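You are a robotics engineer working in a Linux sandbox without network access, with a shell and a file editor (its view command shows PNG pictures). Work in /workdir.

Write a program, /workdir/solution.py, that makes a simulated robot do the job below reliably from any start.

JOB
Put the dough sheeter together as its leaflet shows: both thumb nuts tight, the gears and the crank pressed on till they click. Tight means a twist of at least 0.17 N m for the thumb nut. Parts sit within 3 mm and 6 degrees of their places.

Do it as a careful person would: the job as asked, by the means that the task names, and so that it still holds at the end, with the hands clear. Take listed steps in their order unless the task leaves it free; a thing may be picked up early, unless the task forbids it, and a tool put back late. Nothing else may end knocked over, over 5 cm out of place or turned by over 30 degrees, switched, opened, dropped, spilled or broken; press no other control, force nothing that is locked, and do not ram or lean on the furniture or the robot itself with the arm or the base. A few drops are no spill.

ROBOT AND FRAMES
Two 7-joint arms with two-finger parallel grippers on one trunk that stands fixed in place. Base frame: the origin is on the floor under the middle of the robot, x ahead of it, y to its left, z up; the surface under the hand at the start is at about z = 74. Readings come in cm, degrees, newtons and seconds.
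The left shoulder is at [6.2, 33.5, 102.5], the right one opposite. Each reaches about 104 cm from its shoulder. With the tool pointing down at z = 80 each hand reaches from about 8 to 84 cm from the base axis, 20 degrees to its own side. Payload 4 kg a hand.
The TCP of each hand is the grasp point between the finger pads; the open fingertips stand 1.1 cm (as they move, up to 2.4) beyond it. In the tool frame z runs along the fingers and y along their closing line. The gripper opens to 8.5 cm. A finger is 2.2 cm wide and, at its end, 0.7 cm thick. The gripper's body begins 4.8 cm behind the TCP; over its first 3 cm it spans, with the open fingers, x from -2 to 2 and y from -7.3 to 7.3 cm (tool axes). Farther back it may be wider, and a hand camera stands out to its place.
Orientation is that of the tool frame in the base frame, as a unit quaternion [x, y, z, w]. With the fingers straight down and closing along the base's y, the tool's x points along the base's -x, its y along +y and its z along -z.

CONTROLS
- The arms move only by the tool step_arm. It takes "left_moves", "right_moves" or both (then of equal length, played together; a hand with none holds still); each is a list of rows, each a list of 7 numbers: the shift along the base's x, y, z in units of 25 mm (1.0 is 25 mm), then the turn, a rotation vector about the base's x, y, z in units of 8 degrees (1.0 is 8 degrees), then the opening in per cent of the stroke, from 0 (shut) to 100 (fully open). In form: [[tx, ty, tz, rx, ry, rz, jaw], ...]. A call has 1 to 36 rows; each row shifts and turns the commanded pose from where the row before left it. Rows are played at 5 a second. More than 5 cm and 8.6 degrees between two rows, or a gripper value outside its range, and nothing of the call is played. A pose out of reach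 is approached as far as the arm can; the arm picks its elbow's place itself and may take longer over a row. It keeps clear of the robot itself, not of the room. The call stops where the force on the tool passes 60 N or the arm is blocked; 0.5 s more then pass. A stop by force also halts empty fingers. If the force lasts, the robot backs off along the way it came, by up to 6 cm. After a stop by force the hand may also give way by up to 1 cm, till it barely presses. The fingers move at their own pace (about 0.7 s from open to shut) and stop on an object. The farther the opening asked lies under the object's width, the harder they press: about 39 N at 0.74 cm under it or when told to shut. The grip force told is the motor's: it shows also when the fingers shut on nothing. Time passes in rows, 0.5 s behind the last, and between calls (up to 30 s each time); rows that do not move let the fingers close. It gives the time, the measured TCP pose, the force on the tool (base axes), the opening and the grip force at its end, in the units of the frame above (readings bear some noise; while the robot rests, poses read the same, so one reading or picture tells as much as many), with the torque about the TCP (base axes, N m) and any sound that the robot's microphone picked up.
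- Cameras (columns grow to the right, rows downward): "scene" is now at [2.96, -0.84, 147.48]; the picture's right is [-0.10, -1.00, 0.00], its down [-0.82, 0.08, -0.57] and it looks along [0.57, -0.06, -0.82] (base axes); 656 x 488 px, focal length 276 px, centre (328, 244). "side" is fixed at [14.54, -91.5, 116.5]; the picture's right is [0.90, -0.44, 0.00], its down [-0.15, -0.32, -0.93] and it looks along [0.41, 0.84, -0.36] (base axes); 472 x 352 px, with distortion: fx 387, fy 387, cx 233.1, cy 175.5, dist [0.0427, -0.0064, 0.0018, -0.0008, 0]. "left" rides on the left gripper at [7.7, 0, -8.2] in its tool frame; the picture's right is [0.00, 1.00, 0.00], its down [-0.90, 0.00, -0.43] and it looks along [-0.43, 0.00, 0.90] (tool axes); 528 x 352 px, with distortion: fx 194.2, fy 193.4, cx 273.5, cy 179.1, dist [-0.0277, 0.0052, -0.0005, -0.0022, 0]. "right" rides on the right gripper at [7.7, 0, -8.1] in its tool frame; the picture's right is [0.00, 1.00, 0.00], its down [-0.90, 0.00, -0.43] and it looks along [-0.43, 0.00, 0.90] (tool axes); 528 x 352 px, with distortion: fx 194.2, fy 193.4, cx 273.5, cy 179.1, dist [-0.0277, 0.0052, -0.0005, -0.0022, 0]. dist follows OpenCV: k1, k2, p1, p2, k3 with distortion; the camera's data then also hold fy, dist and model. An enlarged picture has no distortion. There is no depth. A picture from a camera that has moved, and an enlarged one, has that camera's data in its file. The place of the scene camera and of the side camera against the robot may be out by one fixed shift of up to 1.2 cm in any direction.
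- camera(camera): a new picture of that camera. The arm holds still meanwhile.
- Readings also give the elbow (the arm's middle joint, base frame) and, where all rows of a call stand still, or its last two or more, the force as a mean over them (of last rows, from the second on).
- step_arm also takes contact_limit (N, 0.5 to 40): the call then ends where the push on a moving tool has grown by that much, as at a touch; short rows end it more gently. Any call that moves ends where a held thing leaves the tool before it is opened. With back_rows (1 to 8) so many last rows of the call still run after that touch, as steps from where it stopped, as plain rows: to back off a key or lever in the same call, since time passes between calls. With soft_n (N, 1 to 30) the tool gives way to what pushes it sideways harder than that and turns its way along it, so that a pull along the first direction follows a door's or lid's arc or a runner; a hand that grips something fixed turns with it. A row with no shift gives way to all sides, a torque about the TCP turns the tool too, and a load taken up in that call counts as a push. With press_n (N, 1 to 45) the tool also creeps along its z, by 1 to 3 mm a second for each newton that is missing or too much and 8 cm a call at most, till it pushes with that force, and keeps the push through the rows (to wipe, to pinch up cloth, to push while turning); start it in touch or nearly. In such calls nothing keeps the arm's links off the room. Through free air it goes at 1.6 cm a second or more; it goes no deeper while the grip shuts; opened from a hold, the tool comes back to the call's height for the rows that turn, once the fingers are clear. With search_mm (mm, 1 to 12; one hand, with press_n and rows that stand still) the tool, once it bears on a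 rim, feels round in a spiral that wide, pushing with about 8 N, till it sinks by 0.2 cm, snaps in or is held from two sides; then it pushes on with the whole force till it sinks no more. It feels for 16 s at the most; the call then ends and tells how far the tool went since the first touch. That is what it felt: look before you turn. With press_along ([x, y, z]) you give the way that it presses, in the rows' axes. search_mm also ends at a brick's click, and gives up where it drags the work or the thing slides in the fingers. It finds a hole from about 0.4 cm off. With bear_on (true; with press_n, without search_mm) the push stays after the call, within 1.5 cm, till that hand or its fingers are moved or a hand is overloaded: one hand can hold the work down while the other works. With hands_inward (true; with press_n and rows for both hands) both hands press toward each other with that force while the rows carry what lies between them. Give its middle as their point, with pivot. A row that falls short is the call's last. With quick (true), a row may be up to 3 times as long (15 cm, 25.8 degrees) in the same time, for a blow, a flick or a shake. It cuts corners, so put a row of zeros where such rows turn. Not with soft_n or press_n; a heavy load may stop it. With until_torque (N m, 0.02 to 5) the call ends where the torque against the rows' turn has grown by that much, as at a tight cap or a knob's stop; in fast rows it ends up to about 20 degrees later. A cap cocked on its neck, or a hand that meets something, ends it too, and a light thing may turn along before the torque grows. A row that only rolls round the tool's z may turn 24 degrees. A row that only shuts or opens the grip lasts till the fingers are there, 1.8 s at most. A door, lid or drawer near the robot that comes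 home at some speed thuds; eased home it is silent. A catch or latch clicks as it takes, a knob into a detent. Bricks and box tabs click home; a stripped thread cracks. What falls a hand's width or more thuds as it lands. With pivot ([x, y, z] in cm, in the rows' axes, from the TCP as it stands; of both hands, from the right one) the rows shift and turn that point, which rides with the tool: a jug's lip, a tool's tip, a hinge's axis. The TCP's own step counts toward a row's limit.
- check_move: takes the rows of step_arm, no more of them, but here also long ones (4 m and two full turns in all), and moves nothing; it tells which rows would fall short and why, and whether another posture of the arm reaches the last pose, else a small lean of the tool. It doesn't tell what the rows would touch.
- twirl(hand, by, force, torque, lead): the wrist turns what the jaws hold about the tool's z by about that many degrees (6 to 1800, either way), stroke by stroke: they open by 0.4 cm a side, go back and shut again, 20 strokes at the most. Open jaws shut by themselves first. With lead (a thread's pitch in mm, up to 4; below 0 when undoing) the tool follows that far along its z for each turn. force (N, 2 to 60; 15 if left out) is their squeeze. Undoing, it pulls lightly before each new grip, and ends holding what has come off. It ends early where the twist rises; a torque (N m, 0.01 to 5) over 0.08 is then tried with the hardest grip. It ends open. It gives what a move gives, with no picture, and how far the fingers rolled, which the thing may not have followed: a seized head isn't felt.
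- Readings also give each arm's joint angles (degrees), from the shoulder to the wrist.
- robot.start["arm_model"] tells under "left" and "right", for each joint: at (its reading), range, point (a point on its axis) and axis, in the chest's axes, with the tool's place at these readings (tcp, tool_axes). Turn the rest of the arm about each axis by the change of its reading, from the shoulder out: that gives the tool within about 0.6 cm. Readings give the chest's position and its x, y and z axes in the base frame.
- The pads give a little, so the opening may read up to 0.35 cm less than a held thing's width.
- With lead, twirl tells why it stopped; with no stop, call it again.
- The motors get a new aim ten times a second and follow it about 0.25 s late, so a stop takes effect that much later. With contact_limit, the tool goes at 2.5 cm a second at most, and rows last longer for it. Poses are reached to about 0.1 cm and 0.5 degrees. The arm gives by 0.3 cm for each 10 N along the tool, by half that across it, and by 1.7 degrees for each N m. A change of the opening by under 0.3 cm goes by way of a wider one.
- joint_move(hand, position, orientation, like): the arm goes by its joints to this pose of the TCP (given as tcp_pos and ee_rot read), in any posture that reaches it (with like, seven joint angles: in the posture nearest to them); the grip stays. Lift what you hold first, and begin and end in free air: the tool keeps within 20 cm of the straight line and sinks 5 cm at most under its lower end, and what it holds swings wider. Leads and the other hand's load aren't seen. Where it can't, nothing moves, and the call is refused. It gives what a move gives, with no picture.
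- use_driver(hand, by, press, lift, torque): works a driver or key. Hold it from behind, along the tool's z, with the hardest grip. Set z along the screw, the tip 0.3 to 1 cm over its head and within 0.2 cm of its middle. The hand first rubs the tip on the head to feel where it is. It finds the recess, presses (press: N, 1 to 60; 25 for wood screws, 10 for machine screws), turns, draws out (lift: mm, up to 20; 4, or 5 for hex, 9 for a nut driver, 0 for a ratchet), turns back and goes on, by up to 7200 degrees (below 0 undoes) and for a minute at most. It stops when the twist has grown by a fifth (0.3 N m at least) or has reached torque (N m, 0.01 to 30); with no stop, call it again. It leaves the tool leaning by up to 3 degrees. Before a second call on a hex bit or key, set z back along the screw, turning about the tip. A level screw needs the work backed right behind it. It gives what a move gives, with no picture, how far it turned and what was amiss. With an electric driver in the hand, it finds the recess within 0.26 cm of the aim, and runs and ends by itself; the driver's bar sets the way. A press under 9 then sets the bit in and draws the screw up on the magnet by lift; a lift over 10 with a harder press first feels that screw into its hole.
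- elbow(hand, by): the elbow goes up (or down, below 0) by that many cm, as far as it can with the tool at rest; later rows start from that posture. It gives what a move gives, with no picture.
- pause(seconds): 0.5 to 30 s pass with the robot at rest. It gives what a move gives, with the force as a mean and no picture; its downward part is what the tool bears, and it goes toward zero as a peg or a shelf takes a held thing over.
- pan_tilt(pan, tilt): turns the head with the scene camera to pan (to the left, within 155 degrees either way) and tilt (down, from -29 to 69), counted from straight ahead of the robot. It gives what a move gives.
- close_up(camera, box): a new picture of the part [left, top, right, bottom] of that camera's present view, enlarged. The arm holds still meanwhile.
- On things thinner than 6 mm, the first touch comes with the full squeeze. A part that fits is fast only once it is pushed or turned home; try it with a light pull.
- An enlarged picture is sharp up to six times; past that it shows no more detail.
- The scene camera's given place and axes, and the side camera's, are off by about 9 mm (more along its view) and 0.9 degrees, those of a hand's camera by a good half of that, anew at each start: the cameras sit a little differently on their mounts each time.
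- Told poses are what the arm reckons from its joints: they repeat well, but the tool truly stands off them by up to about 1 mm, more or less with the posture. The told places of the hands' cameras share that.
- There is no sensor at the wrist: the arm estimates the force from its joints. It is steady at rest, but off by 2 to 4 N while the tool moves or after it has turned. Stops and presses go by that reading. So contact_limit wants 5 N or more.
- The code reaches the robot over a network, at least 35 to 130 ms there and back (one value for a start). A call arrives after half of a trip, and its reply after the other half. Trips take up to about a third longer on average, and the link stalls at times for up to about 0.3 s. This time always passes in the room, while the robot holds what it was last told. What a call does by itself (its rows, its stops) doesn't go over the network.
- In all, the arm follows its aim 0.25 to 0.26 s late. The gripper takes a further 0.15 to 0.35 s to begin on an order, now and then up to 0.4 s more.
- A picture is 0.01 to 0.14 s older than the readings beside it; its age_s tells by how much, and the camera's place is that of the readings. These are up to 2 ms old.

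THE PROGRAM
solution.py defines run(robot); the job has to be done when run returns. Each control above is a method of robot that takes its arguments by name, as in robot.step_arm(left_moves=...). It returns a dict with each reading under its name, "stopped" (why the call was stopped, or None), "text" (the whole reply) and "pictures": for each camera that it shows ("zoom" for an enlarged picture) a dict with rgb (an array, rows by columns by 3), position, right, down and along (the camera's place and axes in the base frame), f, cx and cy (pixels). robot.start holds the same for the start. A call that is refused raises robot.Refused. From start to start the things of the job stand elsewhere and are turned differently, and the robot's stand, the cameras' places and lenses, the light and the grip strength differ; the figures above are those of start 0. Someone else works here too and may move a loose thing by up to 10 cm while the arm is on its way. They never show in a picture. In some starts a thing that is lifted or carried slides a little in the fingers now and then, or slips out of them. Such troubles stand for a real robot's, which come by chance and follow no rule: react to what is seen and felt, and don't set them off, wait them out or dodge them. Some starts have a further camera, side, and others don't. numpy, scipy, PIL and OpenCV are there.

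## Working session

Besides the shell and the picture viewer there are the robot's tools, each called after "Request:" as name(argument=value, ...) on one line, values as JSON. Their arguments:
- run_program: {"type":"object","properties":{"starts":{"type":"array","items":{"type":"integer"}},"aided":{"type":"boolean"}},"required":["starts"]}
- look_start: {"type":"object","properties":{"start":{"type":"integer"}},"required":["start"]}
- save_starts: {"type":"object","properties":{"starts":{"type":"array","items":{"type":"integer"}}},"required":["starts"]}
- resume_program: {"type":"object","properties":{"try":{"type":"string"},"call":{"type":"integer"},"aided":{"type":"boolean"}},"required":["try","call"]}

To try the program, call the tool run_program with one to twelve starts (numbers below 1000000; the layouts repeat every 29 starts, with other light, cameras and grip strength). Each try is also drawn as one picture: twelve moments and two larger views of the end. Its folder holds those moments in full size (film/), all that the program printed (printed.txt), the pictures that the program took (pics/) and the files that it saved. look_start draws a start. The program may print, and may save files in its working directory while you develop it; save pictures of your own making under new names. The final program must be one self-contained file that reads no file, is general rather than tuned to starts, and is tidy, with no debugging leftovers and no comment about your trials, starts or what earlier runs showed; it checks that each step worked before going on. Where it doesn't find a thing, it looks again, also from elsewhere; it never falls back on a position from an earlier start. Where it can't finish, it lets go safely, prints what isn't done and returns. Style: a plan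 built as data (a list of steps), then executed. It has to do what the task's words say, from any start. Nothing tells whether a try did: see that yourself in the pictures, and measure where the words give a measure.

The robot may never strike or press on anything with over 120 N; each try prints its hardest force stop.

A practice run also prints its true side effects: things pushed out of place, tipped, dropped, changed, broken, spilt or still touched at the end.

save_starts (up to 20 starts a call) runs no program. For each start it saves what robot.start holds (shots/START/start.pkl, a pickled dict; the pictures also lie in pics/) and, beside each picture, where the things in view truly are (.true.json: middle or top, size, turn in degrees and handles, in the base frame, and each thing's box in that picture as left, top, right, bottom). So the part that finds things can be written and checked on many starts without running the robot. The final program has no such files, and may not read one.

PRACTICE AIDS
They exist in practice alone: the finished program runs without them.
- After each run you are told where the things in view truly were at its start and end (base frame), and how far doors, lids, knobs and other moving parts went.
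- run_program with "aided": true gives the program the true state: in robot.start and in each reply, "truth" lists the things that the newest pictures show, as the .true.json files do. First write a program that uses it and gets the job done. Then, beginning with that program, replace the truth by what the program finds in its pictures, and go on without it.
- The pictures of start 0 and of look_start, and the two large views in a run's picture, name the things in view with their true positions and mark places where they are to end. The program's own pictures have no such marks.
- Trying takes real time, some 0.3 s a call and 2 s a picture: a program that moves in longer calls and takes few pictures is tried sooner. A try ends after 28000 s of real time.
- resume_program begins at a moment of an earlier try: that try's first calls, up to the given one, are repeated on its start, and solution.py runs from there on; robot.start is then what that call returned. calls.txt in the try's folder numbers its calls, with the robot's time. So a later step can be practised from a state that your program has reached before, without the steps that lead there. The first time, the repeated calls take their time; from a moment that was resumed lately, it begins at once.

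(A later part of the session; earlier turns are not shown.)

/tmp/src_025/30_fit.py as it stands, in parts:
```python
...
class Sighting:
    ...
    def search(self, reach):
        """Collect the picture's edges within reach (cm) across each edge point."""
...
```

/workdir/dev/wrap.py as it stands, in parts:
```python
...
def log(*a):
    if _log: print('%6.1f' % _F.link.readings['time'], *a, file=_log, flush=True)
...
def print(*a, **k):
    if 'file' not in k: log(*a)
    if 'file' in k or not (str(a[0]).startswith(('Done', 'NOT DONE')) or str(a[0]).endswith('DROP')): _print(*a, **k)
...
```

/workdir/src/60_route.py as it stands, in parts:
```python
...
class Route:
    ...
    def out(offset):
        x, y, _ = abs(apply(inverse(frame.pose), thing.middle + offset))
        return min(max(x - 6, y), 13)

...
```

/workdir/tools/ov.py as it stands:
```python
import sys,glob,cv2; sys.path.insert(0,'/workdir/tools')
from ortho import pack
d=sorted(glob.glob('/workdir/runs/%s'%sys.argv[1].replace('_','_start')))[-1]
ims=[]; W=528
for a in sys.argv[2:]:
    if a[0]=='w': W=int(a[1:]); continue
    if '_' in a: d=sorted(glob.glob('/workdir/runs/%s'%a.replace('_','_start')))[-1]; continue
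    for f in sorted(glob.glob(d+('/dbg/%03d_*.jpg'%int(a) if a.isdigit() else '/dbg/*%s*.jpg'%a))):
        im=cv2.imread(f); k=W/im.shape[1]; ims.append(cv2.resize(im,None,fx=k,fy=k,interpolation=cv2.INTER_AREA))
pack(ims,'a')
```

```bash
cd /workdir && cat src/60_route.py; grep -n -m6 -B3 -A3 REFUSED runs/026_start37/log.txt | cut -c1-220 | head -20; grep -c REFUSED runs/02[1-6]*/log.txt | grep -v ':0'; grep -h REFUSED runs/0*/log.txt | sed 's/^ *[0-9.]* *//' | sed -E 's/(\.[0-9])[0-9]+/\1/g' | sort | uniq -c | sort -rn | head -30
```

```text
# ---------------------------------------------------------------------------
# Planning how to carry a part
# ---------------------------------------------------------------------------

CLEAR_HEIGHT = TABLE + 20.5
STAND_OFF = 8
LEAST_GAP = 0.12
STEEPEST_TILT = 76
BLOCKER_COST = 20


@dataclass
class Grasp:
    pose: np.ndarray        # of the tool, in the part's frame
    width: float
    cost: float


@dataclass
class Berth:
    """Where a part is taken from or brought to: equivalent poses, and the straight way out."""
    poses: list
    way: np.ndarray = field(default_factory=lambda: 3 * Z)
    seated: bool = False    # the part is meant to touch the machine on that way
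    costs: np.ndarray = 0.0
    aside: np.ndarray = None    # a step sideways after that way, past what overhangs the seat


@dataclass
class Visit:
    """How a hand calls at a berth. Both paths lead from the berth up into free air."""
    cost: float
    pose: np.ndarray = None
    opening: float = 0.0
    empty: list = None
    loaded: list = None
    blockers: list = field(default_factory=list)


@dataclass
class Route:
    cost: float
    hand: str
    grasp: Grasp
    visits: list
    second: Grasp = None    # by which the other hand is to take the part over

    @property
    def blockers(self):
        return [thing for visit in self.visits for thing in visit.blockers]


def gap(shape, path, thing, cap=1.0):
    """The least distance, up to cap, between a thing and a shape that goes along a path."""
    other = thing.kind.shape
    path = inverse(thing.pose) @ np.asarray(path).reshape(-1, 4, 4)
    axes, places = path[:, :3, :3], path[:, None, :3, 3]
    near = shape.clearance(((other.middle - places) @ axes)[:, 0], other.radius + 2 * cap) < other.radius + cap
    if not near.any():
        return cap
    axes, places = axes[near], places[near]
    return min(other.clearance((shape.feelers @ axes.swapaxes(1, 2) + places).reshape(-1, 3), cap).min(),
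               shape.clearance(((other.feelers - places) @ axes).reshape(-1, 3), cap).min())


def lowest(shape, where):
    return (shape.vertices @ where[2, :3]).min() + where[2, 3]


def between(start, end, stride=2.0, angle=8.0):
    """Poses on the straight way from start (left out) to end."""
    length, turned = distance(start, end)
    count = max(1, math.ceil(length / stride), math.ceil(turned / angle))
    return [start @ nudge(difference(start, end) * k / count) for k in range(1, count + 1)]


def beyond(path, length):
    """The part of a path that lies at least so far from its first pose."""
    return [where for where in path if distance(path[0], where)[0] > length - 0.01]


def nearest(poses, where):
    return min(poses, key=lambda other: sum(distance(other, where)))


@functools.cache
def grasps(kind):
    found = []
    for grip, pitch in itertools.product(kind.grips, range(-180, 180, 15)):
        level = turn(90 * np.cross(Y, grip.axis)) @ DOWN
        for rank, depth in enumerate(grip.depths):
            tool = pose(grip.point) @ turn(pitch * grip.axis) @ level @ shift(z=depth - fingertip(grip.width))
            if gap(hand_shape(grip.width + 0.1), tool @ shift(z=0.08), Thing(kind, np.eye(4))) > 0.02:
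                found += [Grasp(tool @ flip, grip.width, grip.cost + 0.8 * rank) for flip in about(Z, 2)]
    return found


def climb(hand, tool, load=None):
    """Poses that lead up into free air, leaning outward where the arm's reach asks for it."""
    path = []
    while (min(lowest(fingers_shape(2), tool), lowest(load[0], tool @ load[1]) if load else math.inf)
           < CLEAR_HEIGHT):
        tool = shift(z=2) @ tool
        outward = unit((tool[:3, 3] - apply(MIRROR[hand], SHOULDER)) * [1, 1, 0])
        for _ in range(5):
            if leeway(hand, tool) < 1:
                tool = turn_about(tool[:3, 3], 2 * np.cross(outward, Z)) @ tool
        path.append(tool)
    return path


def retreat(hand, tool):
    """Poses from the tool's own, straight back and then up into free air."""
    back = [tool] + between(tool, tool @ shift(z=-STAND_OFF), 1.4)
    return back + climb(hand, back[-1])


def strain(hand, tools):
    """The cost of holding the tool so: it rises with tilt, and near the joints' ends."""
    tilt = np.degrees(np.arccos(np.clip(-tools[..., 2, 2], -1, 1)))
    spare, roll = leeway(hand, tools), joints_for(hand, tools)[..., 6]
    cost = (tilt / 22) ** 2 + np.maximum(1 - spare / 20, 0) ** 2 + abs(roll) / 500
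    return np.where((spare > 0) & (tilt < STEEPEST_TILT), cost, np.inf)


def visit(hand, kind, grasp, where, berth, things):
    """Work out the paths to and from one pose of a berth, and what they cost."""
    tool, load, failed = where @ grasp.pose, (kind.shape, inverse(grasp.pose)), Visit(math.inf)
    openings = [round(min(grasp.width + extra, STROKE), 1) for extra in (1.5, 0.7)]
    if lowest(hand_shape(openings[1]), tool) < TABLE + 0.15:
        return failed
    things = sorted(things, key=lambda thing: np.linalg.norm(thing.middle - tool[:3, 3]) - thing.kind.shape.radius)
    if any(not thing.loose and gap(hand_shape(openings[1]), tool, thing) < LEAST_GAP for thing in things):
        return failed
    room = [min(gap(hand_shape(opening), tool, thing) for thing in things) for opening in openings]
    opening = openings[int(room[0] < min(0.5, room[1] - 0.1))]
    empty = retreat(hand, tool)
    if not followable(hand, empty):
        return failed
    best, ways = failed, [[berth.way]]
    if berth.seated:
        ways.append([berth.way, berth.way + berth.aside])
    elif tool[2, 2] > -0.95:
        ways += [[rise * Z - 8 * tool[:3, 2]] for rise in (4, 0)]
    for rank, way in enumerate(ways):
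        loaded = [tool]
        for offset in way:
            loaded += between(loaded[-1], pose(offset) @ tool, 1.4)
        loaded += climb(hand, loaded[-1], load)
        if not followable(hand, loaded):
            continue
        carried = np.array(loaded) @ load[1]
        leaning = carried[abs(carried[:, :3, :3] - where[:3, :3]).max((1, 2)) > 1e-3]
        result, least = Visit(0.0, where, opening, empty, loaded), 1.0
        for thing in things:
            space = gap(hand_shape(opening), empty + loaded[1:], thing)
            if berth.seated and thing.seat is not None:
                hits = gap(kind.shape, leaning, thing) < 0.3 or (
                    gap(kind.shape, where, thing) > 0.5 and gap(kind.shape, carried, thing) < 0)
            elif berth.seated:
                hits = gap(kind.shape, carried, thing) < 0.3
            else:
                hits = gap(kind.shape, carried[1:], thing) < min(0, gap(kind.shape, where, thing)) - 0.15
            if space >= LEAST_GAP and not hits:
                least = min(least, space)
            elif thing.loose:
                result.blockers.append(thing)
            else:
                break
        else:
            result.cost = 4 * (1 - least) ** 2 + BLOCKER_COST * len(result.blockers) + rank
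            best = min(best, result, key=lambda option: option.cost)
            if not result.blockers:
                break
    return best


def best_route(kind, berths, things, hand_costs, choices=None, shunned=()):
    """The cheapest grasp that serves at all the berths, or None; tool poses that are shunned cost more."""
    options, choices = [], choices or grasps(kind)
    tools = [np.array(berth.poses) @ np.array([grasp.pose for grasp in choices])[:, None] for berth in berths]
    extras = [berth.costs + sum(3 * (abs(poses - tool)[..., 2:] < (0.15, 0.5)).all((-1, -2)) for tool in shunned)
              for berth, poses in zip(berths, tools)]
    for hand, hand_cost in hand_costs.items():
        strains = [strain(hand, poses) + extra for poses, extra in zip(tools, extras)]
        options += [(hand_cost + grasp.cost + sum(row.min() for row in rows), hand, grasp, rows)
                    for grasp, *rows in zip(choices, *strains)]
    best, limit = None, math.inf
    for cost, hand, grasp, rows in sorted(options, key=lambda option: option[0]):
        if cost >= limit:
            break
        visits = []
        for berth, row in zip(berths, rows):
            cost -= row.min()
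            chosen = Visit(limit - cost)
            for k in np.argsort(row):
                if row[k] >= chosen.cost - 0.3:
                    break
                option = visit(hand, kind, grasp, berth.poses[k], berth, things)
                option.cost += row[k]
                chosen = min(chosen, option, key=lambda entry: entry.cost)
            if chosen.pose is None:
                break
            cost += chosen.cost
            visits.append(chosen)
        else:
            best, limit = Route(cost, hand, grasp, visits), cost - 0.3
    return best


def meeting(place, holds):
    """The pose in which both hands can hold a part at once, each by its grasp, or None."""
    left, right = (holds[hand].pose for hand in HANDS)
    one, other = left[:3, 2], right[:3, 2]
    if not -0.97 < one @ other < 0.5:
        return None
    where = pose(place, Rotation.align_vectors([-Z, Y], unit([one + other, other - one]))[0].as_matrix())
    ways = {hand: [where @ grasp.pose @ shift(z=-back) for back in range(0, 13, 3)] for hand, grasp in holds.items()}
    shapes = [hand_shape(round(min(holds[hand].width + 2, STROKE), 1)) for hand in HANDS]
    if all(followable(hand, way) for hand, way in ways.items()) and gap(
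            shapes[0], left, Thing(Kind("hand", shapes[1]), right), 1.5) >= 1.5:
        return where
    return None


def escapes(thing, frame, things):
    """Level shifts that a part is free to make and that lead no deeper into the frame, best first."""
    def room(offset):
        return min(gap(thing.kind.shape, pose(offset) @ thing.pose, other, 4.0) for other in things)

    def out(offset):
        x, y, _ = abs(apply(inverse(frame.pose), thing.middle + offset))
        return min(max(x - 6, y), 13)

    offsets = []
    for way in ((frame.pose @ bearing)[:3, 0] for bearing in about(Z, 12)):
        most = next((length for length in range(7) if room((length + 1) * way + 0.2 * Z) < -0.1), 7)
        offsets += [length * way for length in (2, 4, 7) if length <= most]
    return sorted((offset for offset in offsets if out(offset) > out(0) - 0.3),
                  key=lambda offset: -room(offset + 1.5 * Z) - out(offset))


def shoves(thing, frame, things):
    """Ways to push a part out of a corner with shut fingers, best first, as (hand, tool pose, push)."""
    def clear(path, obstacles):
        return all(gap(hand_shape(0), path, other) > LEAST_GAP for other in obstacles)

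    leans = np.array([frame.pose @ bearing @ turn(tilt * Y) @ roll @ DOWN for tilt in (0, 25, 45, 60, 72)
                      for bearing in about(Z, 12 if tilt else 3) for roll in about(Z, 4)])
    leans[:, :3, 3] = [abs(lean[2, :2]) @ (1.1, 0.7) * Z - fingertip(0) * lean[:3, 2] for lean in leans]
    outline = (apply(thing.pose, thing.kind.shape.feelers) - thing.middle) * (1, 1, 0)
    for push, behind, hand in itertools.product(escapes(thing, frame, things), (1.4, 2.8), HANDS):
        way = unit(push)
        rear = (outline @ way)[np.linalg.norm(np.cross(outline, way), axis=1) < 1.2].min(initial=0)
        tools = pose(thing.middle + (rear - behind) * way - 0.4 * Z) @ leans
        costs = strain(hand, tools)
        for tool in tools[np.argsort(costs)[:np.isfinite(costs).sum()]]:
            if lowest(hand_shape(0), tool) > TABLE + 0.15 and clear(tool, [thing, *things]):
                end = pose(push) @ tool
                path = retreat(hand, tool)[::-1] + between(tool, end, 1) + retreat(hand, end)
                if followable(hand, path) and clear(path, things):
                    yield hand, tool, push
45- 153.5   route steel roller left cost 2.9 w 4.0 tilts [20] open [4.7]  0.7s
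46- 153.5 STEP 3 call 90 real 347 cpu 83: lay the scraper in the base's channel
47- 153.5   route scraper right cost 2.8 w 0.8 tilts [0, 0] open [2.3, 2.3]  0.0s
48: 181.0     REFUSED joint_move was refused: it found no way there; nothing moved [12.63308868587317, 30.7959752300735, 102.41306754040652]
49- 184.3 Setback (lay the scraper in the base's channel): the right hand fell short: None
50- 184.3   route scraper right cost 1.3 w 0.8 tilts [0, 0] open [2.3, 2.3]  0.0s
51: 186.5     REFUSED joint_move was refused: it found no way there; nothing moved [12.63308868587317, 30.7959752300735, 102.41306754040652]
52- 189.8 Setback (lay the scraper in the base's channel): the right hand fell short: None
53- 189.8   route scraper right cost 1.3 w 0.8 tilts [0, 0] open [2.3, 2.3]  0.0s
54: 192.1     REFUSED joint_move was refused: it found no way there; nothing moved [12.63308868587317, 30.7959752300735, 102.41306754040652]
55- 195.4 Setback (lay the scraper in the base's channel): the right hand fell short: None
56- 195.4   route scraper right cost 1.3 w 0.8 tilts [0, 0] open [2.3, 2.3]  0.1s
57: 197.7     REFUSED joint_move was refused: it found no way there; nothing moved [12.63308868587317, 30.7959752300735, 102.41306754040652]
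58- 201.0 Setback (lay the scraper in the base's channel): the right hand fell short: None
59- 201.0   route scraper right cost 1.3 w 0.8 tilts [0, 0] open [2.3, 2.3]  0.1s
60: 203.3     REFUSED joint_move was refused: it found no way there; nothing moved [12.63308868587317, 30.7959752300735, 102.41306754040652]
61- 206.6 Setback (lay the scraper in the base's channel): the right hand fell short: None
62- 206.6   route scraper right cost 1.3 w 0.8 tilts [0, 0] open [2.3, 2.3]  0.0s
63: 208.9     REFUSED joint_move was refused: it found no way there; nothing moved [12.63308868587317, 30.7959752300735, 102.41306754040652]
64- 212.2 Setback (lay the scraper in the base's channel): the right hand fell short: None
runs/021_start3/log.txt:1
runs/023_start0/log.txt:1
runs/023_start10/log.txt:1
runs/023_start28/log.txt:1
runs/026_start30/log.txt:1
runs/026_start34/log.txt:10
runs/026_start36/log.txt:1
runs/026_start37/log.txt:9
runs/026_start40/log.txt:1
      9 REFUSED joint_move was refused: it found no way there; nothing moved [20.9, 30.9, 101.9]
      9 REFUSED joint_move was refused: it found no way there; nothing moved [12.6, 30.7, 102.4]
      1 REFUSED joint_move was refused: it found no way there; nothing moved [70.4, 25.4, 98.5]
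      1 REFUSED joint_move was refused: it found no way there; nothing moved [67.0, -9.2, 108.0]
      1 REFUSED joint_move was refused: it found no way there; nothing moved [63.6, -23.7, 98.3]
      1 REFUSED joint_move was refused: it found no way there; nothing moved [55.7, -14.9, 99.7]
      1 REFUSED joint_move was refused: it found no way there; nothing moved [51.0, -4.7, 107.9]
      1 REFUSED joint_move was refused: it found no way there; nothing moved [50.5, -27.5, 100.1]
      1 REFUSED joint_move was refused: it found no way there; nothing moved [50.0, 1.7, 108.0]
      1 REFUSED joint_move was refused: it found no way there; nothing moved [26.7, -32.4, 101.9]
```

View /workdir/runs/026_start34/film.png

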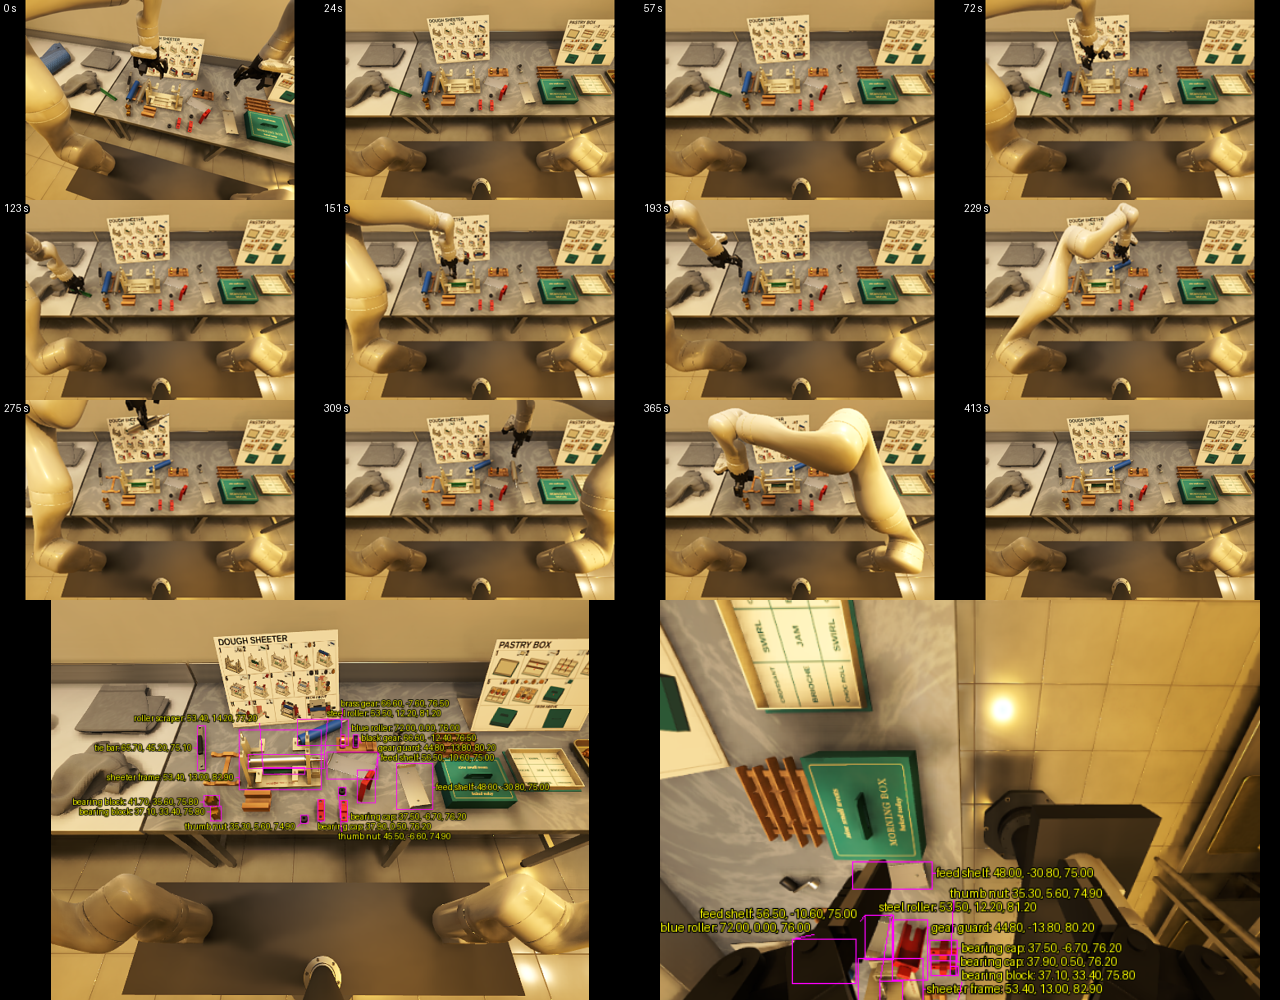

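```bash
cd /workdir && tools/l 026_30 20 21 'track_frame' | cut -c1-200 | head -40; echo; tools/l 026_40 11 12 'track_frame' | cut -c1-200 | head -30
```

```text
1622.8 STEP 20 call 601 real 1748 cpu 391: press the crank on the steel roller
1622.8 route crank right cost 13.5 w 2.0 tilts [75, 15] open [3.5, 3.5] 
1631.4 #163 study crank .45/(.62/36 .44/35) d[-.04 -.05 .11 .5 .13 -.28] [75.4 -39.47 75.03] yaw -73.7 up [-.01 -. 1. ] low .01 
1631.4 route crank right cost 13.5 w 2.0 tilts [75, 15] open [3.5, 3.5] 
1647.3 #164 settle crank .70/39 d[.02 .05 -.01 -.16 -.12 .15] [75.46 -39.47 75.02] yaw -73.6 low .00 
1656.4 c614 right {} [78.07, -39.35, 98.14] F [-.7, -1.1, -.4] T [.17, -.14, -.12] w .0 12: the held thing left the tool thud, thud 
1656.4 pick crank None w .00
1656.4 Setback (press the crank on the steel roller): the crank slipped out of the fingers
1691.5 #167 likeliest crank [71.32 -2.83 79.8 ] [70.39 -1.93 76.46] 
1705.9 #168 study crank .01/(.02/11 .04/3) d[. . . . . .] [71.32 -2.83 79.8 ] yaw -76.3 low 4.80 
1731.3 #170 study crank .33/(.40/29 .67/3) d[9.35 3.16 -.19 69.02 -65.6 66.78] [72.13 -5.8 79.3 ] yaw -50.8 up [1. .07 .03] low 2.19 
1763.8 #175 likeliest crank [73.77 -7.35 83.64] 
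1776.4 #176 study crank .02/(.04/35 .02/37) d[. . . . . .] [73.77 -7.35 83.64] yaw 13.5 up [.02 -. 1. ] low 8.58 
1797.6 #178 likeliest crank [68.68 12.62 75.59] 
1808.4 #179 study crank .09/(.16/14 .00/0) d[. . . . . .] [68.68 12.62 75.59] yaw 16.6 up [. . -1.] low .59 
1852.7 #184 likeliest crank [77.92 -58.53 74.91] 
1861.6 #185 study crank .53/(.63/35 .58/40) d[-.61 1.05 2.31 -25.7 2.35 -7.12] [77.81 -58. 76.1 ] yaw -35.8 up [-.02 -.44 .9 ] low -.04 
1861.6 route crank NONE
1861.6 shove right tilt 28 [77.81 -58. 76.1 ] yaw -35.8 up [-.02 -.44 .9 ] low -.04
1861.6 Setback (press the crank on the steel roller): the fingers cannot get at the crank
1861.6 route crank NONE
1890.1 #186 study crank .54/(.65/35 .59/40) d[. -. . -.27 -.46 -.06] [77.82 -58. 76.11] yaw -35.7 up [-.01 -.44 .9 ] low -.02 
1890.1 route crank NONE
1914.4 shove right tilt 25 [77.43 -56.44 76.11] yaw -35.7 up [-.01 -.44 .9 ] low -.02
1914.4 route crank NONE
1925.9 #187 study crank .47/(.61/31 .47/29) d[1.26 -.97 -.55 .18 -5.22 10.82] [77.7 -57.32 76.05] yaw -23.7 up [-.01 -.44 .9 ] low -.08 
1925.9 route crank NONE
1925.9 shove right tilt 26 [77.7 -57.32 76.05] yaw -23.7 up [-.01 -.44 .9 ] low -.08
1925.9 Setback (press the crank on the steel roller): the fingers cannot get at the crank
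1925.9 route crank NONE
1954.8 #188 study crank .44/(.58/37 .45/29) d[-.02 -.07 .07 .02 .34 .05] [77.67 -57.35 76.12] yaw -23.8 up [-.02 -.44 .9 ] low -.02 
1954.8 route crank NONE
1954.8 shove right tilt 26 [77.67 -57.35 76.12] yaw -23.8 up [-.02 -.44 .9 ] low -.02
1954.8 Setback (press the crank on the steel roller): the fingers cannot get at the crank
1954.8 route crank NONE
1982.9 #189 study crank .45/(.62/37 .46/29) d[.01 .01 .01 -.08 -.02 . ] [77.68 -57.34 76.12] yaw -23.8 up [-.02 -.44 .9 ] low -.02 
1982.9 route crank NONE
1982.9 shove right tilt 26 [77.68 -57.34 76.12] yaw -23.8 up [-.02 -.44 .9 ] low -.02
1982.9 Setback (press the crank on the steel roller): the fingers cannot get at the crank
1982.9 route crank NONE

 501.6 STEP 11 call 217 real 609 cpu 112: set a bearing cap on the plain end
 501.6 route bearing cap left cost 3.3 w 7.2 tilts [0, 0] open [8.5, 8.5] 
 510.1 #73 study bearing cap .62/(.64/30 .59/40) d[-.02 .06 .07 .16 .57 -.12] [72.15 12.84 76.22] yaw 12.6 low .03 ERR [.05 .04 .02]
 510.1 route bearing cap left cost 3.3 w 7.2 tilts [0, 0] open [8.5, 8.5] 
 517.2 #74 settle bearing cap .67/43 d[.02 .05 . .5 -.35 -.23] [72.15 12.87 76.22] yaw 12.3 up [. .01 1. ] low .02 ERR [.05 .07 .02]
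 527.4 pick bearing cap True w 7.20
 532.5 c231 joint_move left {} [59.52, 17.18, 99.17] F [-.1, -2.1, .7] T [.44, .06, -.04] w 2.13 stopped: the held thing left the tool thud 
 532.5 Setback (set a bearing cap on the plain end): the bearing cap slipped out of the fingers
 535.6 #75 likeliest bearing cap [78.02 2.9 81.19] ERR [12.42 -.2 5.59]
 547.1 #76 study bearing cap .02/(.07/33 .02/48) d[. . . . . .] [78.02 2.9 81.19] yaw -90.9 up [. -.48 -.88] low 4.75 ERR [12.42 -.2 5.59]
 577.3 #79 likeliest bearing cap [65.23 2.9 75.67] ERR [-.37 -.2 .07]
 587.8 #80 study bearing cap .16/(.44/22 .16/22) d[-.38 -.08 4.93 12.05 157.75 6.09] [65.86 3.22 76.1 ] yaw -127.8 up [-.92 .14 .38] low .60 ERR [.26 .12 .5 ]
 677.2 Setback (set a bearing cap on the plain end): the bearing cap is not to be seen
 784.4 Setback (set a bearing cap on the plain end): the bearing cap is not to be seen
 898.0 Setback (set a bearing cap on the plain end): the bearing cap is not to be seen
 935.1 #134 likeliest bearing cap [65.9 3.38 74.99] ERR [.3 .28 -.61]
 946.0 #135 study bearing cap .47/(.52/23 .52/25) d[.26 -.07 .42 -1.64 -21.14 -11.13] [65.7 3.19 75.51] yaw -179.9 up [-.91 -.21 .37] low -.08 ERR [.1 .09 -.09]
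 946.0 route bearing cap NONE
 998.2 shove right tilt 25 [65.66 4.79 75.52] yaw -179.9 up [-.91 -.21 .37] low -.07
 998.2 route bearing cap NONE
1014.6 #136 study bearing cap .05/(.04/23 .00/0) d[. . . . . .] [65.66 4.79 75.52] yaw -179.9 up [-.91 -.21 .37] low -.07 ERR [.06 1.69 -.08]
1014.6 Setback (set a bearing cap on the plain end): the bearing cap is not where it seemed to be
1125.7 Setback (set a bearing cap on the plain end): the bearing cap is not to be seen
1229.1 Setback (set a bearing cap on the plain end): the bearing cap is not to be seen
1332.2 Setback (set a bearing cap on the plain end): the bearing cap is not to be seen
1434.4 Setback (set a bearing cap on the plain end): the bearing cap is not to be seen
1434.4 END call 971
1439.1 FAILED step 11 sim 1439 real 1616 cpu 482
```

```bash
cd /workdir && python3 tools/ov.py 026_40 w900 80 135 136 && cp view/a.png view/b.png && python3 tools/ov.py 026_30 w900 163 185 187
```

```text
(no output)
```

View /workdir/view/b.png

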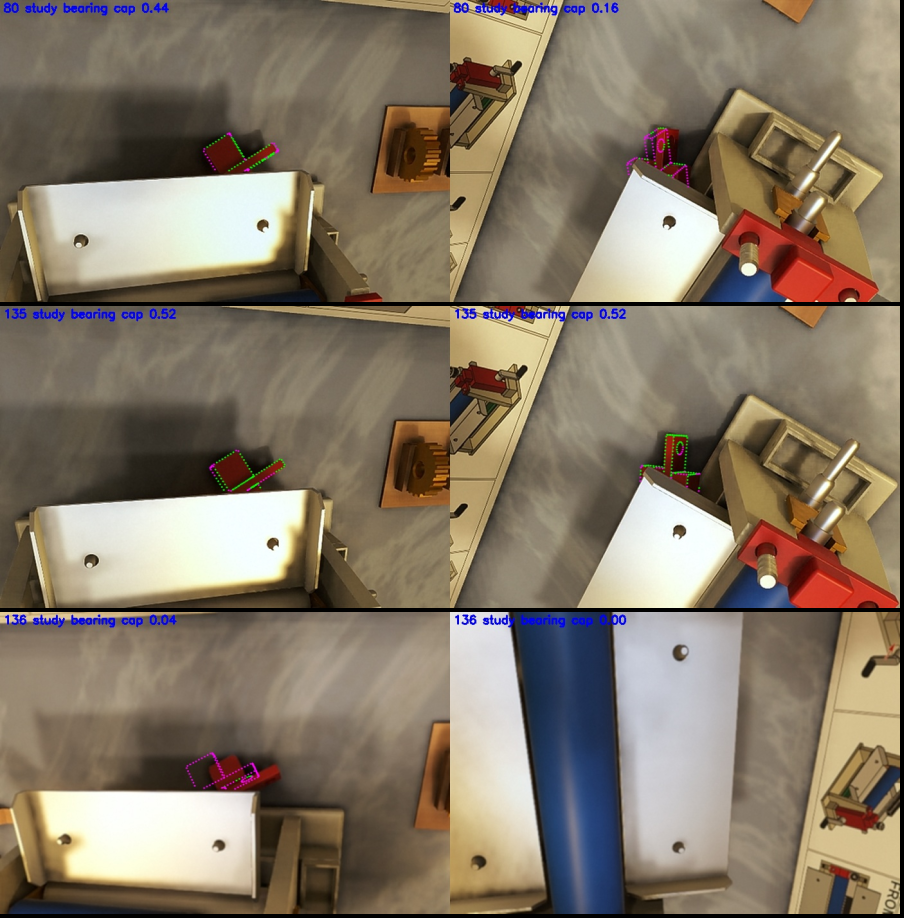

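View /workdir/view/a.png

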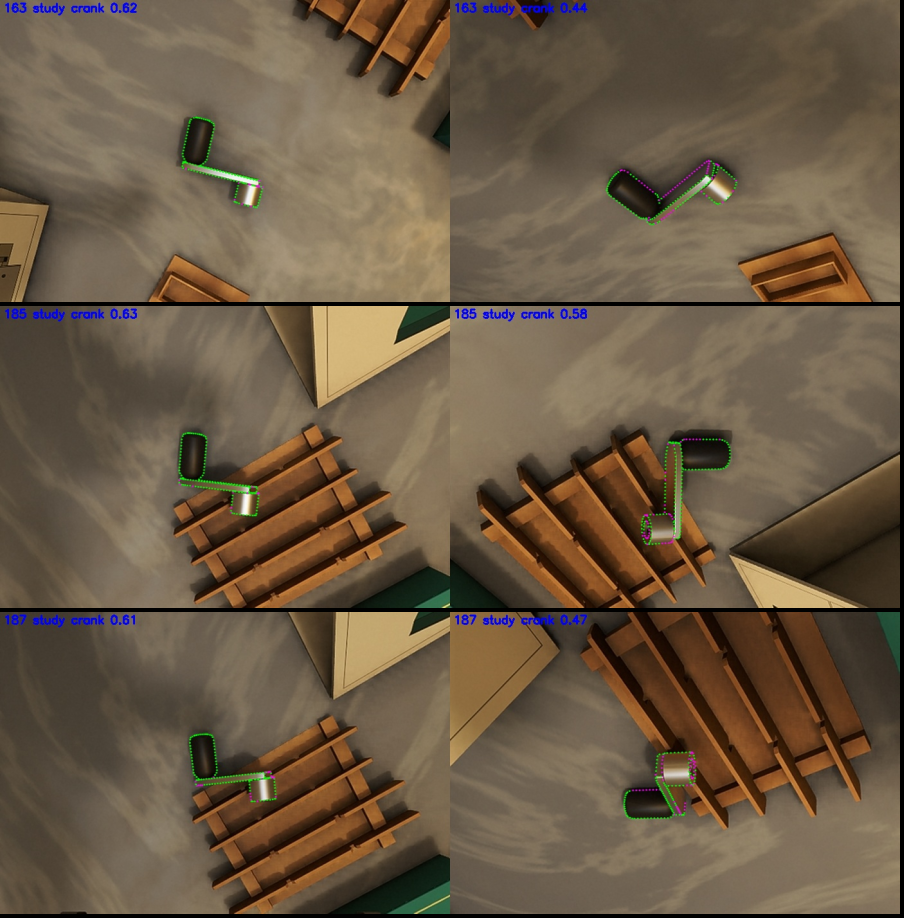

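```bash
cd /workdir && python3 - <<'EOF'
import glob,re
for f in sorted(glob.glob('runs/0*/log.txt')):
    if f[5:8] in ('024','025'): continue
    L=open(f).read().splitlines(); picks=sum(' pick ' in l and 'False' not in l for l in L); out=[]
    for i,l in enumerate(L):
        if 'slipped out' in l:
            name=re.search(r': the (.*) slipped',l)[1]
            prev=[m for m in L[:i] if 'settle' in m][-1:] ; c=[m for m in L[:i] if re.search(r' c\d+ ',m)][-1:]
            nxt=[m for m in L[i:] if 'settle '+name in m][:1]
            g=lambda m: (re.search(r'\] (\[.*?\]) yaw',m[0]) or [0,'?'])[1] if m else '?'
            out.append('   %s from %s via %s %s to %s'%(name,g(prev),c[0].split()[2] if c else '',re.search(r'\[.*?\]',c[0])[0] if c else '',g(nxt)))
    if picks>3: print(f[5:-8],picks,'picks',len(out),'slips'); print(*[re.sub(r'(\.\d)\d|  +',r'\1 ',o) for o in out],sep='\n') if out else 0
EOF
tools/l 026_33 19 19 'track_frame' | cut -c1-200 | head -16;  tools/l 026_35 15 15 'track_frame' | cut -c1-200 | head -12
```

```text
020_start4 14 picks 0 slips
020_start7 7 picks 0 slips
020_start9 17 picks 4 slips
 bearing block from [ 25.6 -23.7  75.8 ] via joint_move [41.4 , -5.8 , 99.7 ] to [ 31.5  -19.3  75.8 ]
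 bearing block from [ 31.5  -19.2  75.8 ] via step_arm [31.5 , -19.4 , 88.2 ] to [ 31.4  -19.2  75.8 ]
 feed shelf from [ 34.9  -40.7  74.9 ] via step_arm [28.3 , -36.2 , 86.1 ] to [ 34.9  -40.6  75.0 ]
 bearing cap from [28.2 -3.7  76.2 ] via step_arm [28.2 , -3.7 , 93.5] to [28.8  -6.1  76.2 ]
021_start3 18 picks 0 slips
021_start9 11 picks 2 slips
 feed shelf from [ 34.9  -40.7  75.0 ] via step_arm [28.2 , -36.2 , 87.7 ] to [ 34.9  -40.6  75.0 ]
 bearing cap from [28.2 -3.7  76.2 ] via joint_move [35.0 , 0.8 , 99.1 ] to ?
023_start0 12 picks 2 slips
 feed shelf from [ 47.8  -30.7  74.9 ] via step_arm [39.8 , -28.5 , 85.1 ] to [ 37.7  -42.8  75.0 ]
 tie bar from [38.1  27.7  75.1 ] via step_arm [38.2 , 27.7 , 87.6] to [37.9  24.9 74.8 ]
023_start10 25 picks 0 slips
023_start17 6 picks 1 slips
 bearing block from [42.7  -4.7  75.8 ] via step_arm [43.9 , -8.8 , 86.7 ] to [42.9  27.2  75.8 ]
023_start28 24 picks 2 slips
 bearing cap from [31.3  -1.7  76.2 ] via joint_move [41.8 , -2.2 , 100.2 ] to [36.6  15.2  76.7 ]
 black gear from [ 61.6  -17.3  76.5 ] via joint_move [56.4 , -10.8 , 97.7] to [69.2  2.9  74.6 ]
026_start30 19 picks 2 slips
 black gear from [ 71.6  -22.3  76.5 ] via joint_move [67.5 , -11.5 , 98.8 ] to [ 54.3  -29.9 74.6 ]
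 crank from [ 75.4  -39.4  75.0 ] via step_arm [78.0 , -39.3 , 98.1 ] to ?
026_start31 18 picks 0 slips
026_start33 16 picks 0 slips
026_start34 4 picks 0 slips
026_start35 18 picks 0 slips
026_start36 17 picks 1 slips
 bearing block from [65.4  11.5  75.8 ] via joint_move [64.6 , 12.7 , 100.6 ] to [ 66.2  -27.6  75.8 ]
026_start40 9 picks 1 slips
 bearing cap from [72.1  12.8  76.2 ] via joint_move [59.5 , 17.1 , 99.1 ] to ?
1049.4 STEP 19 call 418 real 1105 cpu 166: stand the gear guard in its pocket
1049.4 route gear guard right cost 4.1 w 3.0 tilts [15, 16] open [4.5, 4.5] 
1057.4 #125 study gear guard .60/(.66/23 .57/51) d[.03 . .1 .14 -.56 -.38] [73.7 -30.31 80.16] yaw 148.3 low -.04 ERR [-. -.01 -.04]
1057.4 route gear guard right cost 4.0 w 3.0 tilts [15, 15] open [4.5, 4.5] 
1070.0 #126 settle gear guard .69/35 d[.08 .01 .03 -.16 -.23 .3 ] [73.63 -30.3 80.19] yaw 148.6 low -.01 ERR [-.07 -. -.01]
1079.6 pick gear guard True w 3.01
1085.7 #127 track_hold gear guard .50/45 d[-.02 .01 .01 .09 .22 -.26] ERR [.02 -.05 -.05]
1090.0 c434 right {'contact_limit': 9} [55.65, -10.39, 103.33] F [.0, .1, -.5] T [.0, .0, .04] w 3.01 4: TOUCH 
1090.0 Setback (stand the gear guard in its pocket): the right hand fell short: 4: TOUCH; the commanded pose now lies on the row's line, as far along as the tool got
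1091.9 #129 track_hold gear guard .51/45 d[. . .01 .03 -.01 . ] ERR [.03 -.01 -.05]
1096.8 #131 track_hold gear guard .60/43 d[-.02 -. -.01 -.04 .11 .06] ERR [.04 -. -.02]
1107.4 feel_home tool-goal in frame [-.01 . .04] rot [-.04 -.06 -.15]
1110.8 #134 seat_miss gear guard .57/30 d[-.01 .03 -.08 .2 .34 .25] [.04 .27] ERR [.03 -. -.06]
 809.2 STEP 15 call 343 real 917 cpu 148: put a thumb nut on the plain end's stud
 809.2 route thumb nut left cost .0 w 2.4 tilts [0, 0] open [3.9, 3.9] 
 818.1 #104 study thumb nut .81/(.83/11 .81/11) d[-.01 .01 .05 .01 -.01 -87.91] [36.09 1.77 74.97] yaw -6.2 low .01 ERR [-.01 -.03 .07]
 818.1 route thumb nut left cost .0 w 2.4 tilts [0, 0] open [3.9, 3.9] 
 828.3 #105 settle thumb nut .82/11 d[-.01 . -. -.03 .04 .13] [36.08 1.78 74.96] yaw -6.1 low .00 ERR [-.02 -.02 .06]
 835.6 pick thumb nut None w 3.87
 835.6 Setback (put a thumb nut on the plain end's stud): the thumb nut is not between the fingers
 842.1 #106 likeliest thumb nut [21.32 5.33 75.19] ERR [-16.58 9.93 .29] tilt 0 [20.77 4. 75.2 ] ERR [-17.13 8.6 .3 ]
 854.1 #107 study thumb nut .03/(.03/14 .03/12) d[. . . . . .] [21.32 5.33 75.19] yaw 85.1 up [1. . -.] low -.01 ERR [-16.58 9.93 .29]
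 864.2 #108 study thumb nut .04/(.05/14 .03/12) d[. . . . . .] [20.77 4. 75.2 ] yaw 73.2 up [1. . .] low -.00 ERR [-17.13 8.6 .3 ]
 876.4 #109 likeliest thumb nut [37.94 -4.65 74.89] ERR [.04 -.05 -.01] tilt 0 [37.23 -4.55 76.3 ] ERR [-.67 .05 1.4 ]
 899.5 #110 study thumb nut .69/(.75/10 .68/12) d[.02 .02 .04 .02 .05 -179.28] [37.92 -4.66 74.93] yaw -6.5 low -.03 ERR [.02 -.06 .03]
```

```bash
cd /workdir && cp -r src /tmp/src_026; cat tools/tcov.py tools/dv.py tools/sub.py; tools/l 026_36 6 6 'track_frame' | cut -c1-170 | sed -n 6,22p
```

```text
"""share of parts lying on or by the frame that some grasp reaches"""
from tplan import *
def make(seed,i):
    rng=np.random.default_rng(seed*1000+i); s=int(rng.choice([2,3,4,5,6,7,8,9,11,12,13,14,15,16,18,19,20,21,22])); B=world(s); F=Dry(B); st=PLAN[i]; k=st.kind
    B.things=F.as_built(st); t=Thing(k,None); O=list(B.things); B.things.append(t)
    for _ in range(3000):
        u=rng.integers(len(k.ups)); p=apply(B.frame.pose,(rng.uniform(-14,17),rng.uniform(-10,10),rng.choice([1.5,19]))); w=pose(p)@turn(Z*rng.uniform(0,360))@resting(k,k.ups[u])
        if footing(k.shape,w,O)<0.04: continue
        for _ in range(60):
            f=footing(k.shape,w,O)
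            if f<0.02: break
            w=shift(z=-f)@w
        if f>=0.02: continue
        t.pose=w; low=lowest(k.shape,w); c=np.r_[t.middle[:2],low-0.1]
        if low<TABLE+0.05 or any(o.kind.shape.clearance(apply(inverse(o.pose),[c]),1)[0]<0 for o in O): return F,t,u,s
def one(a):
    F,t,u,s=make(*a); t0=time.time(); r=F.route(t,[]); q=None
    if r is None: q=next(shoves(t,F.bench.frame,F.bench.others(t)),None)
    return r is not None,q is not None,'%s u%d %s'%(a[0],u,apply(inverse(F.bench.frame.pose),t.middle).round().astype(int)),time.time()-t0
if __name__=='__main__':
    import multiprocessing as mp
    with mp.Pool(2) as p:
        for i in [int(a) for a in sys.argv[2:]] or [3,6,9,11,12,15,18,19,20]:
            R=p.map(one,[(seed,i) for seed in range(int(sys.argv[1]))],1)
            print(PLAN[i].kind.name,sum(r[0] for r in R),'+',sum(r[1] for r in R),'of',len(R),'max %.0fs'%max(r[3] for r in R),' | '.join(r[2] for r in R if not r[0] and not r[1]).replace('  ',' '),flush=True)
"""offline access to the dev build: from dv import *; b,v,a,k,tr=case('020_9',54)"""
import os; os.environ['OMP_NUM_THREADS']=os.environ['OPENBLAS_NUM_THREADS']='1'
import glob,sys,pickle,time
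sys.path.insert(0,'/workdir/tools')
for _f in sorted(glob.glob('/workdir/src/*.py'))+['/workdir/dev/wrap.py']: exec(compile(open(_f).read(),_f,'exec'))
from ortho import pack
cv2.setNumThreads(1)
print=_print
load=_load; err=_err; truth_now=_truth; where_is=_where; KIND=_K
def rundir(r): return sorted(glob.glob('/workdir/runs/'+r.replace('_','_start')))[-1]
def case(r,n):
    c=_load(glob.glob(rundir(r)+'/dbg/%03d_*.pkl'%n)[0]); _truth['now']=c[-1] or []; return c
def state(r,n): return _load(rundir(r)+'/dbg/state%d.pkl'%n)
import glob
def sub(f,a,b,n=1):
    f=glob.glob('/workdir/src/%s*'%f)[0] if f[0].isdigit() else '/workdir/'+f
    s=open(f).read(); assert a in s,(f,a); assert n!=1 or s.count(a)==1,('many',f,a); open(f,'w').write(s.replace(a,b))
def cut(f,a,z,b):
    """replace from a up to (not including) z"""
    f=glob.glob('/workdir/src/%s*'%f)[0] if f[0].isdigit() else '/workdir/'+f
    s=open(f).read(); assert s.count(a)==1,(f,a,s.count(a)); i=s.index(a); j=s.index(z,i+len(a)) if z else len(s); open(f,'w').write(s[:i]+b+s[j:])
 273.4 pick bearing block True w 1.99
 276.6 c123 joint_move left {} [64.65, 12.73, 100.63] F [-.9, -2.5, 1.0] T [.37, -.21, .02] w .0 stopped: the held thing left the tool thud 
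 276.6 Setback (slide a bearing block in at the plain end): the bearing block slipped out of the fingers
 289.1 #36 likeliest bearing block [66.59 -27.73 75.71] ERR [.29 -.13 -.09] tilt 0 [63.82 -26.51 78.68] ERR [-2.48 1.09 2.88]
 316.4 #37 study bearing block .48/(.48/36 .46/37) d[.13 -.3 .11 .02 .02 -.1 ] [66.28 -27.61 75.82] yaw -134.9 low -.02 ERR [-.02 -.01 .02]
 316.4 route bearing block right cost 4.1 w 2.0 tilts [15, 15] open [3.5, 3.5] 
 333.6 #38 settle bearing block .71/30 d[.02 -. -.01 .27 -.17 -.05] [66.26 -27.62 75.82] yaw -135.0 low -.03 ERR [-.04 -.02 .02]
 342.7 pick bearing block True w 1.99
 345.3 #39 track_hold bearing block .69/25 d[.06 . -.01 .05 .46 .18] ERR [-.04 -.02 -.03]
 349.2 #41 track_hold bearing block .69/25 d[.01 -. -.02 -.22 -.26 -.04] ERR [-.04 -.07 . ]
 357.3 c162 right {'contact_limit': 7} [52.96, 18.1, 86.04] F [1.9, .2, .8] T [.04, .09, -.1] w 1.99 27: TOUCH 
 357.3 feel_home tool-goal in frame [-.06 -.03 .1 ] rot [.14 -.06 -.04]
 360.2 #44 seat_miss bearing block .66/22 d[-. . -.06 -.03 .07 .25] [.03 .26] ERR [.02 -.04 .01]
```

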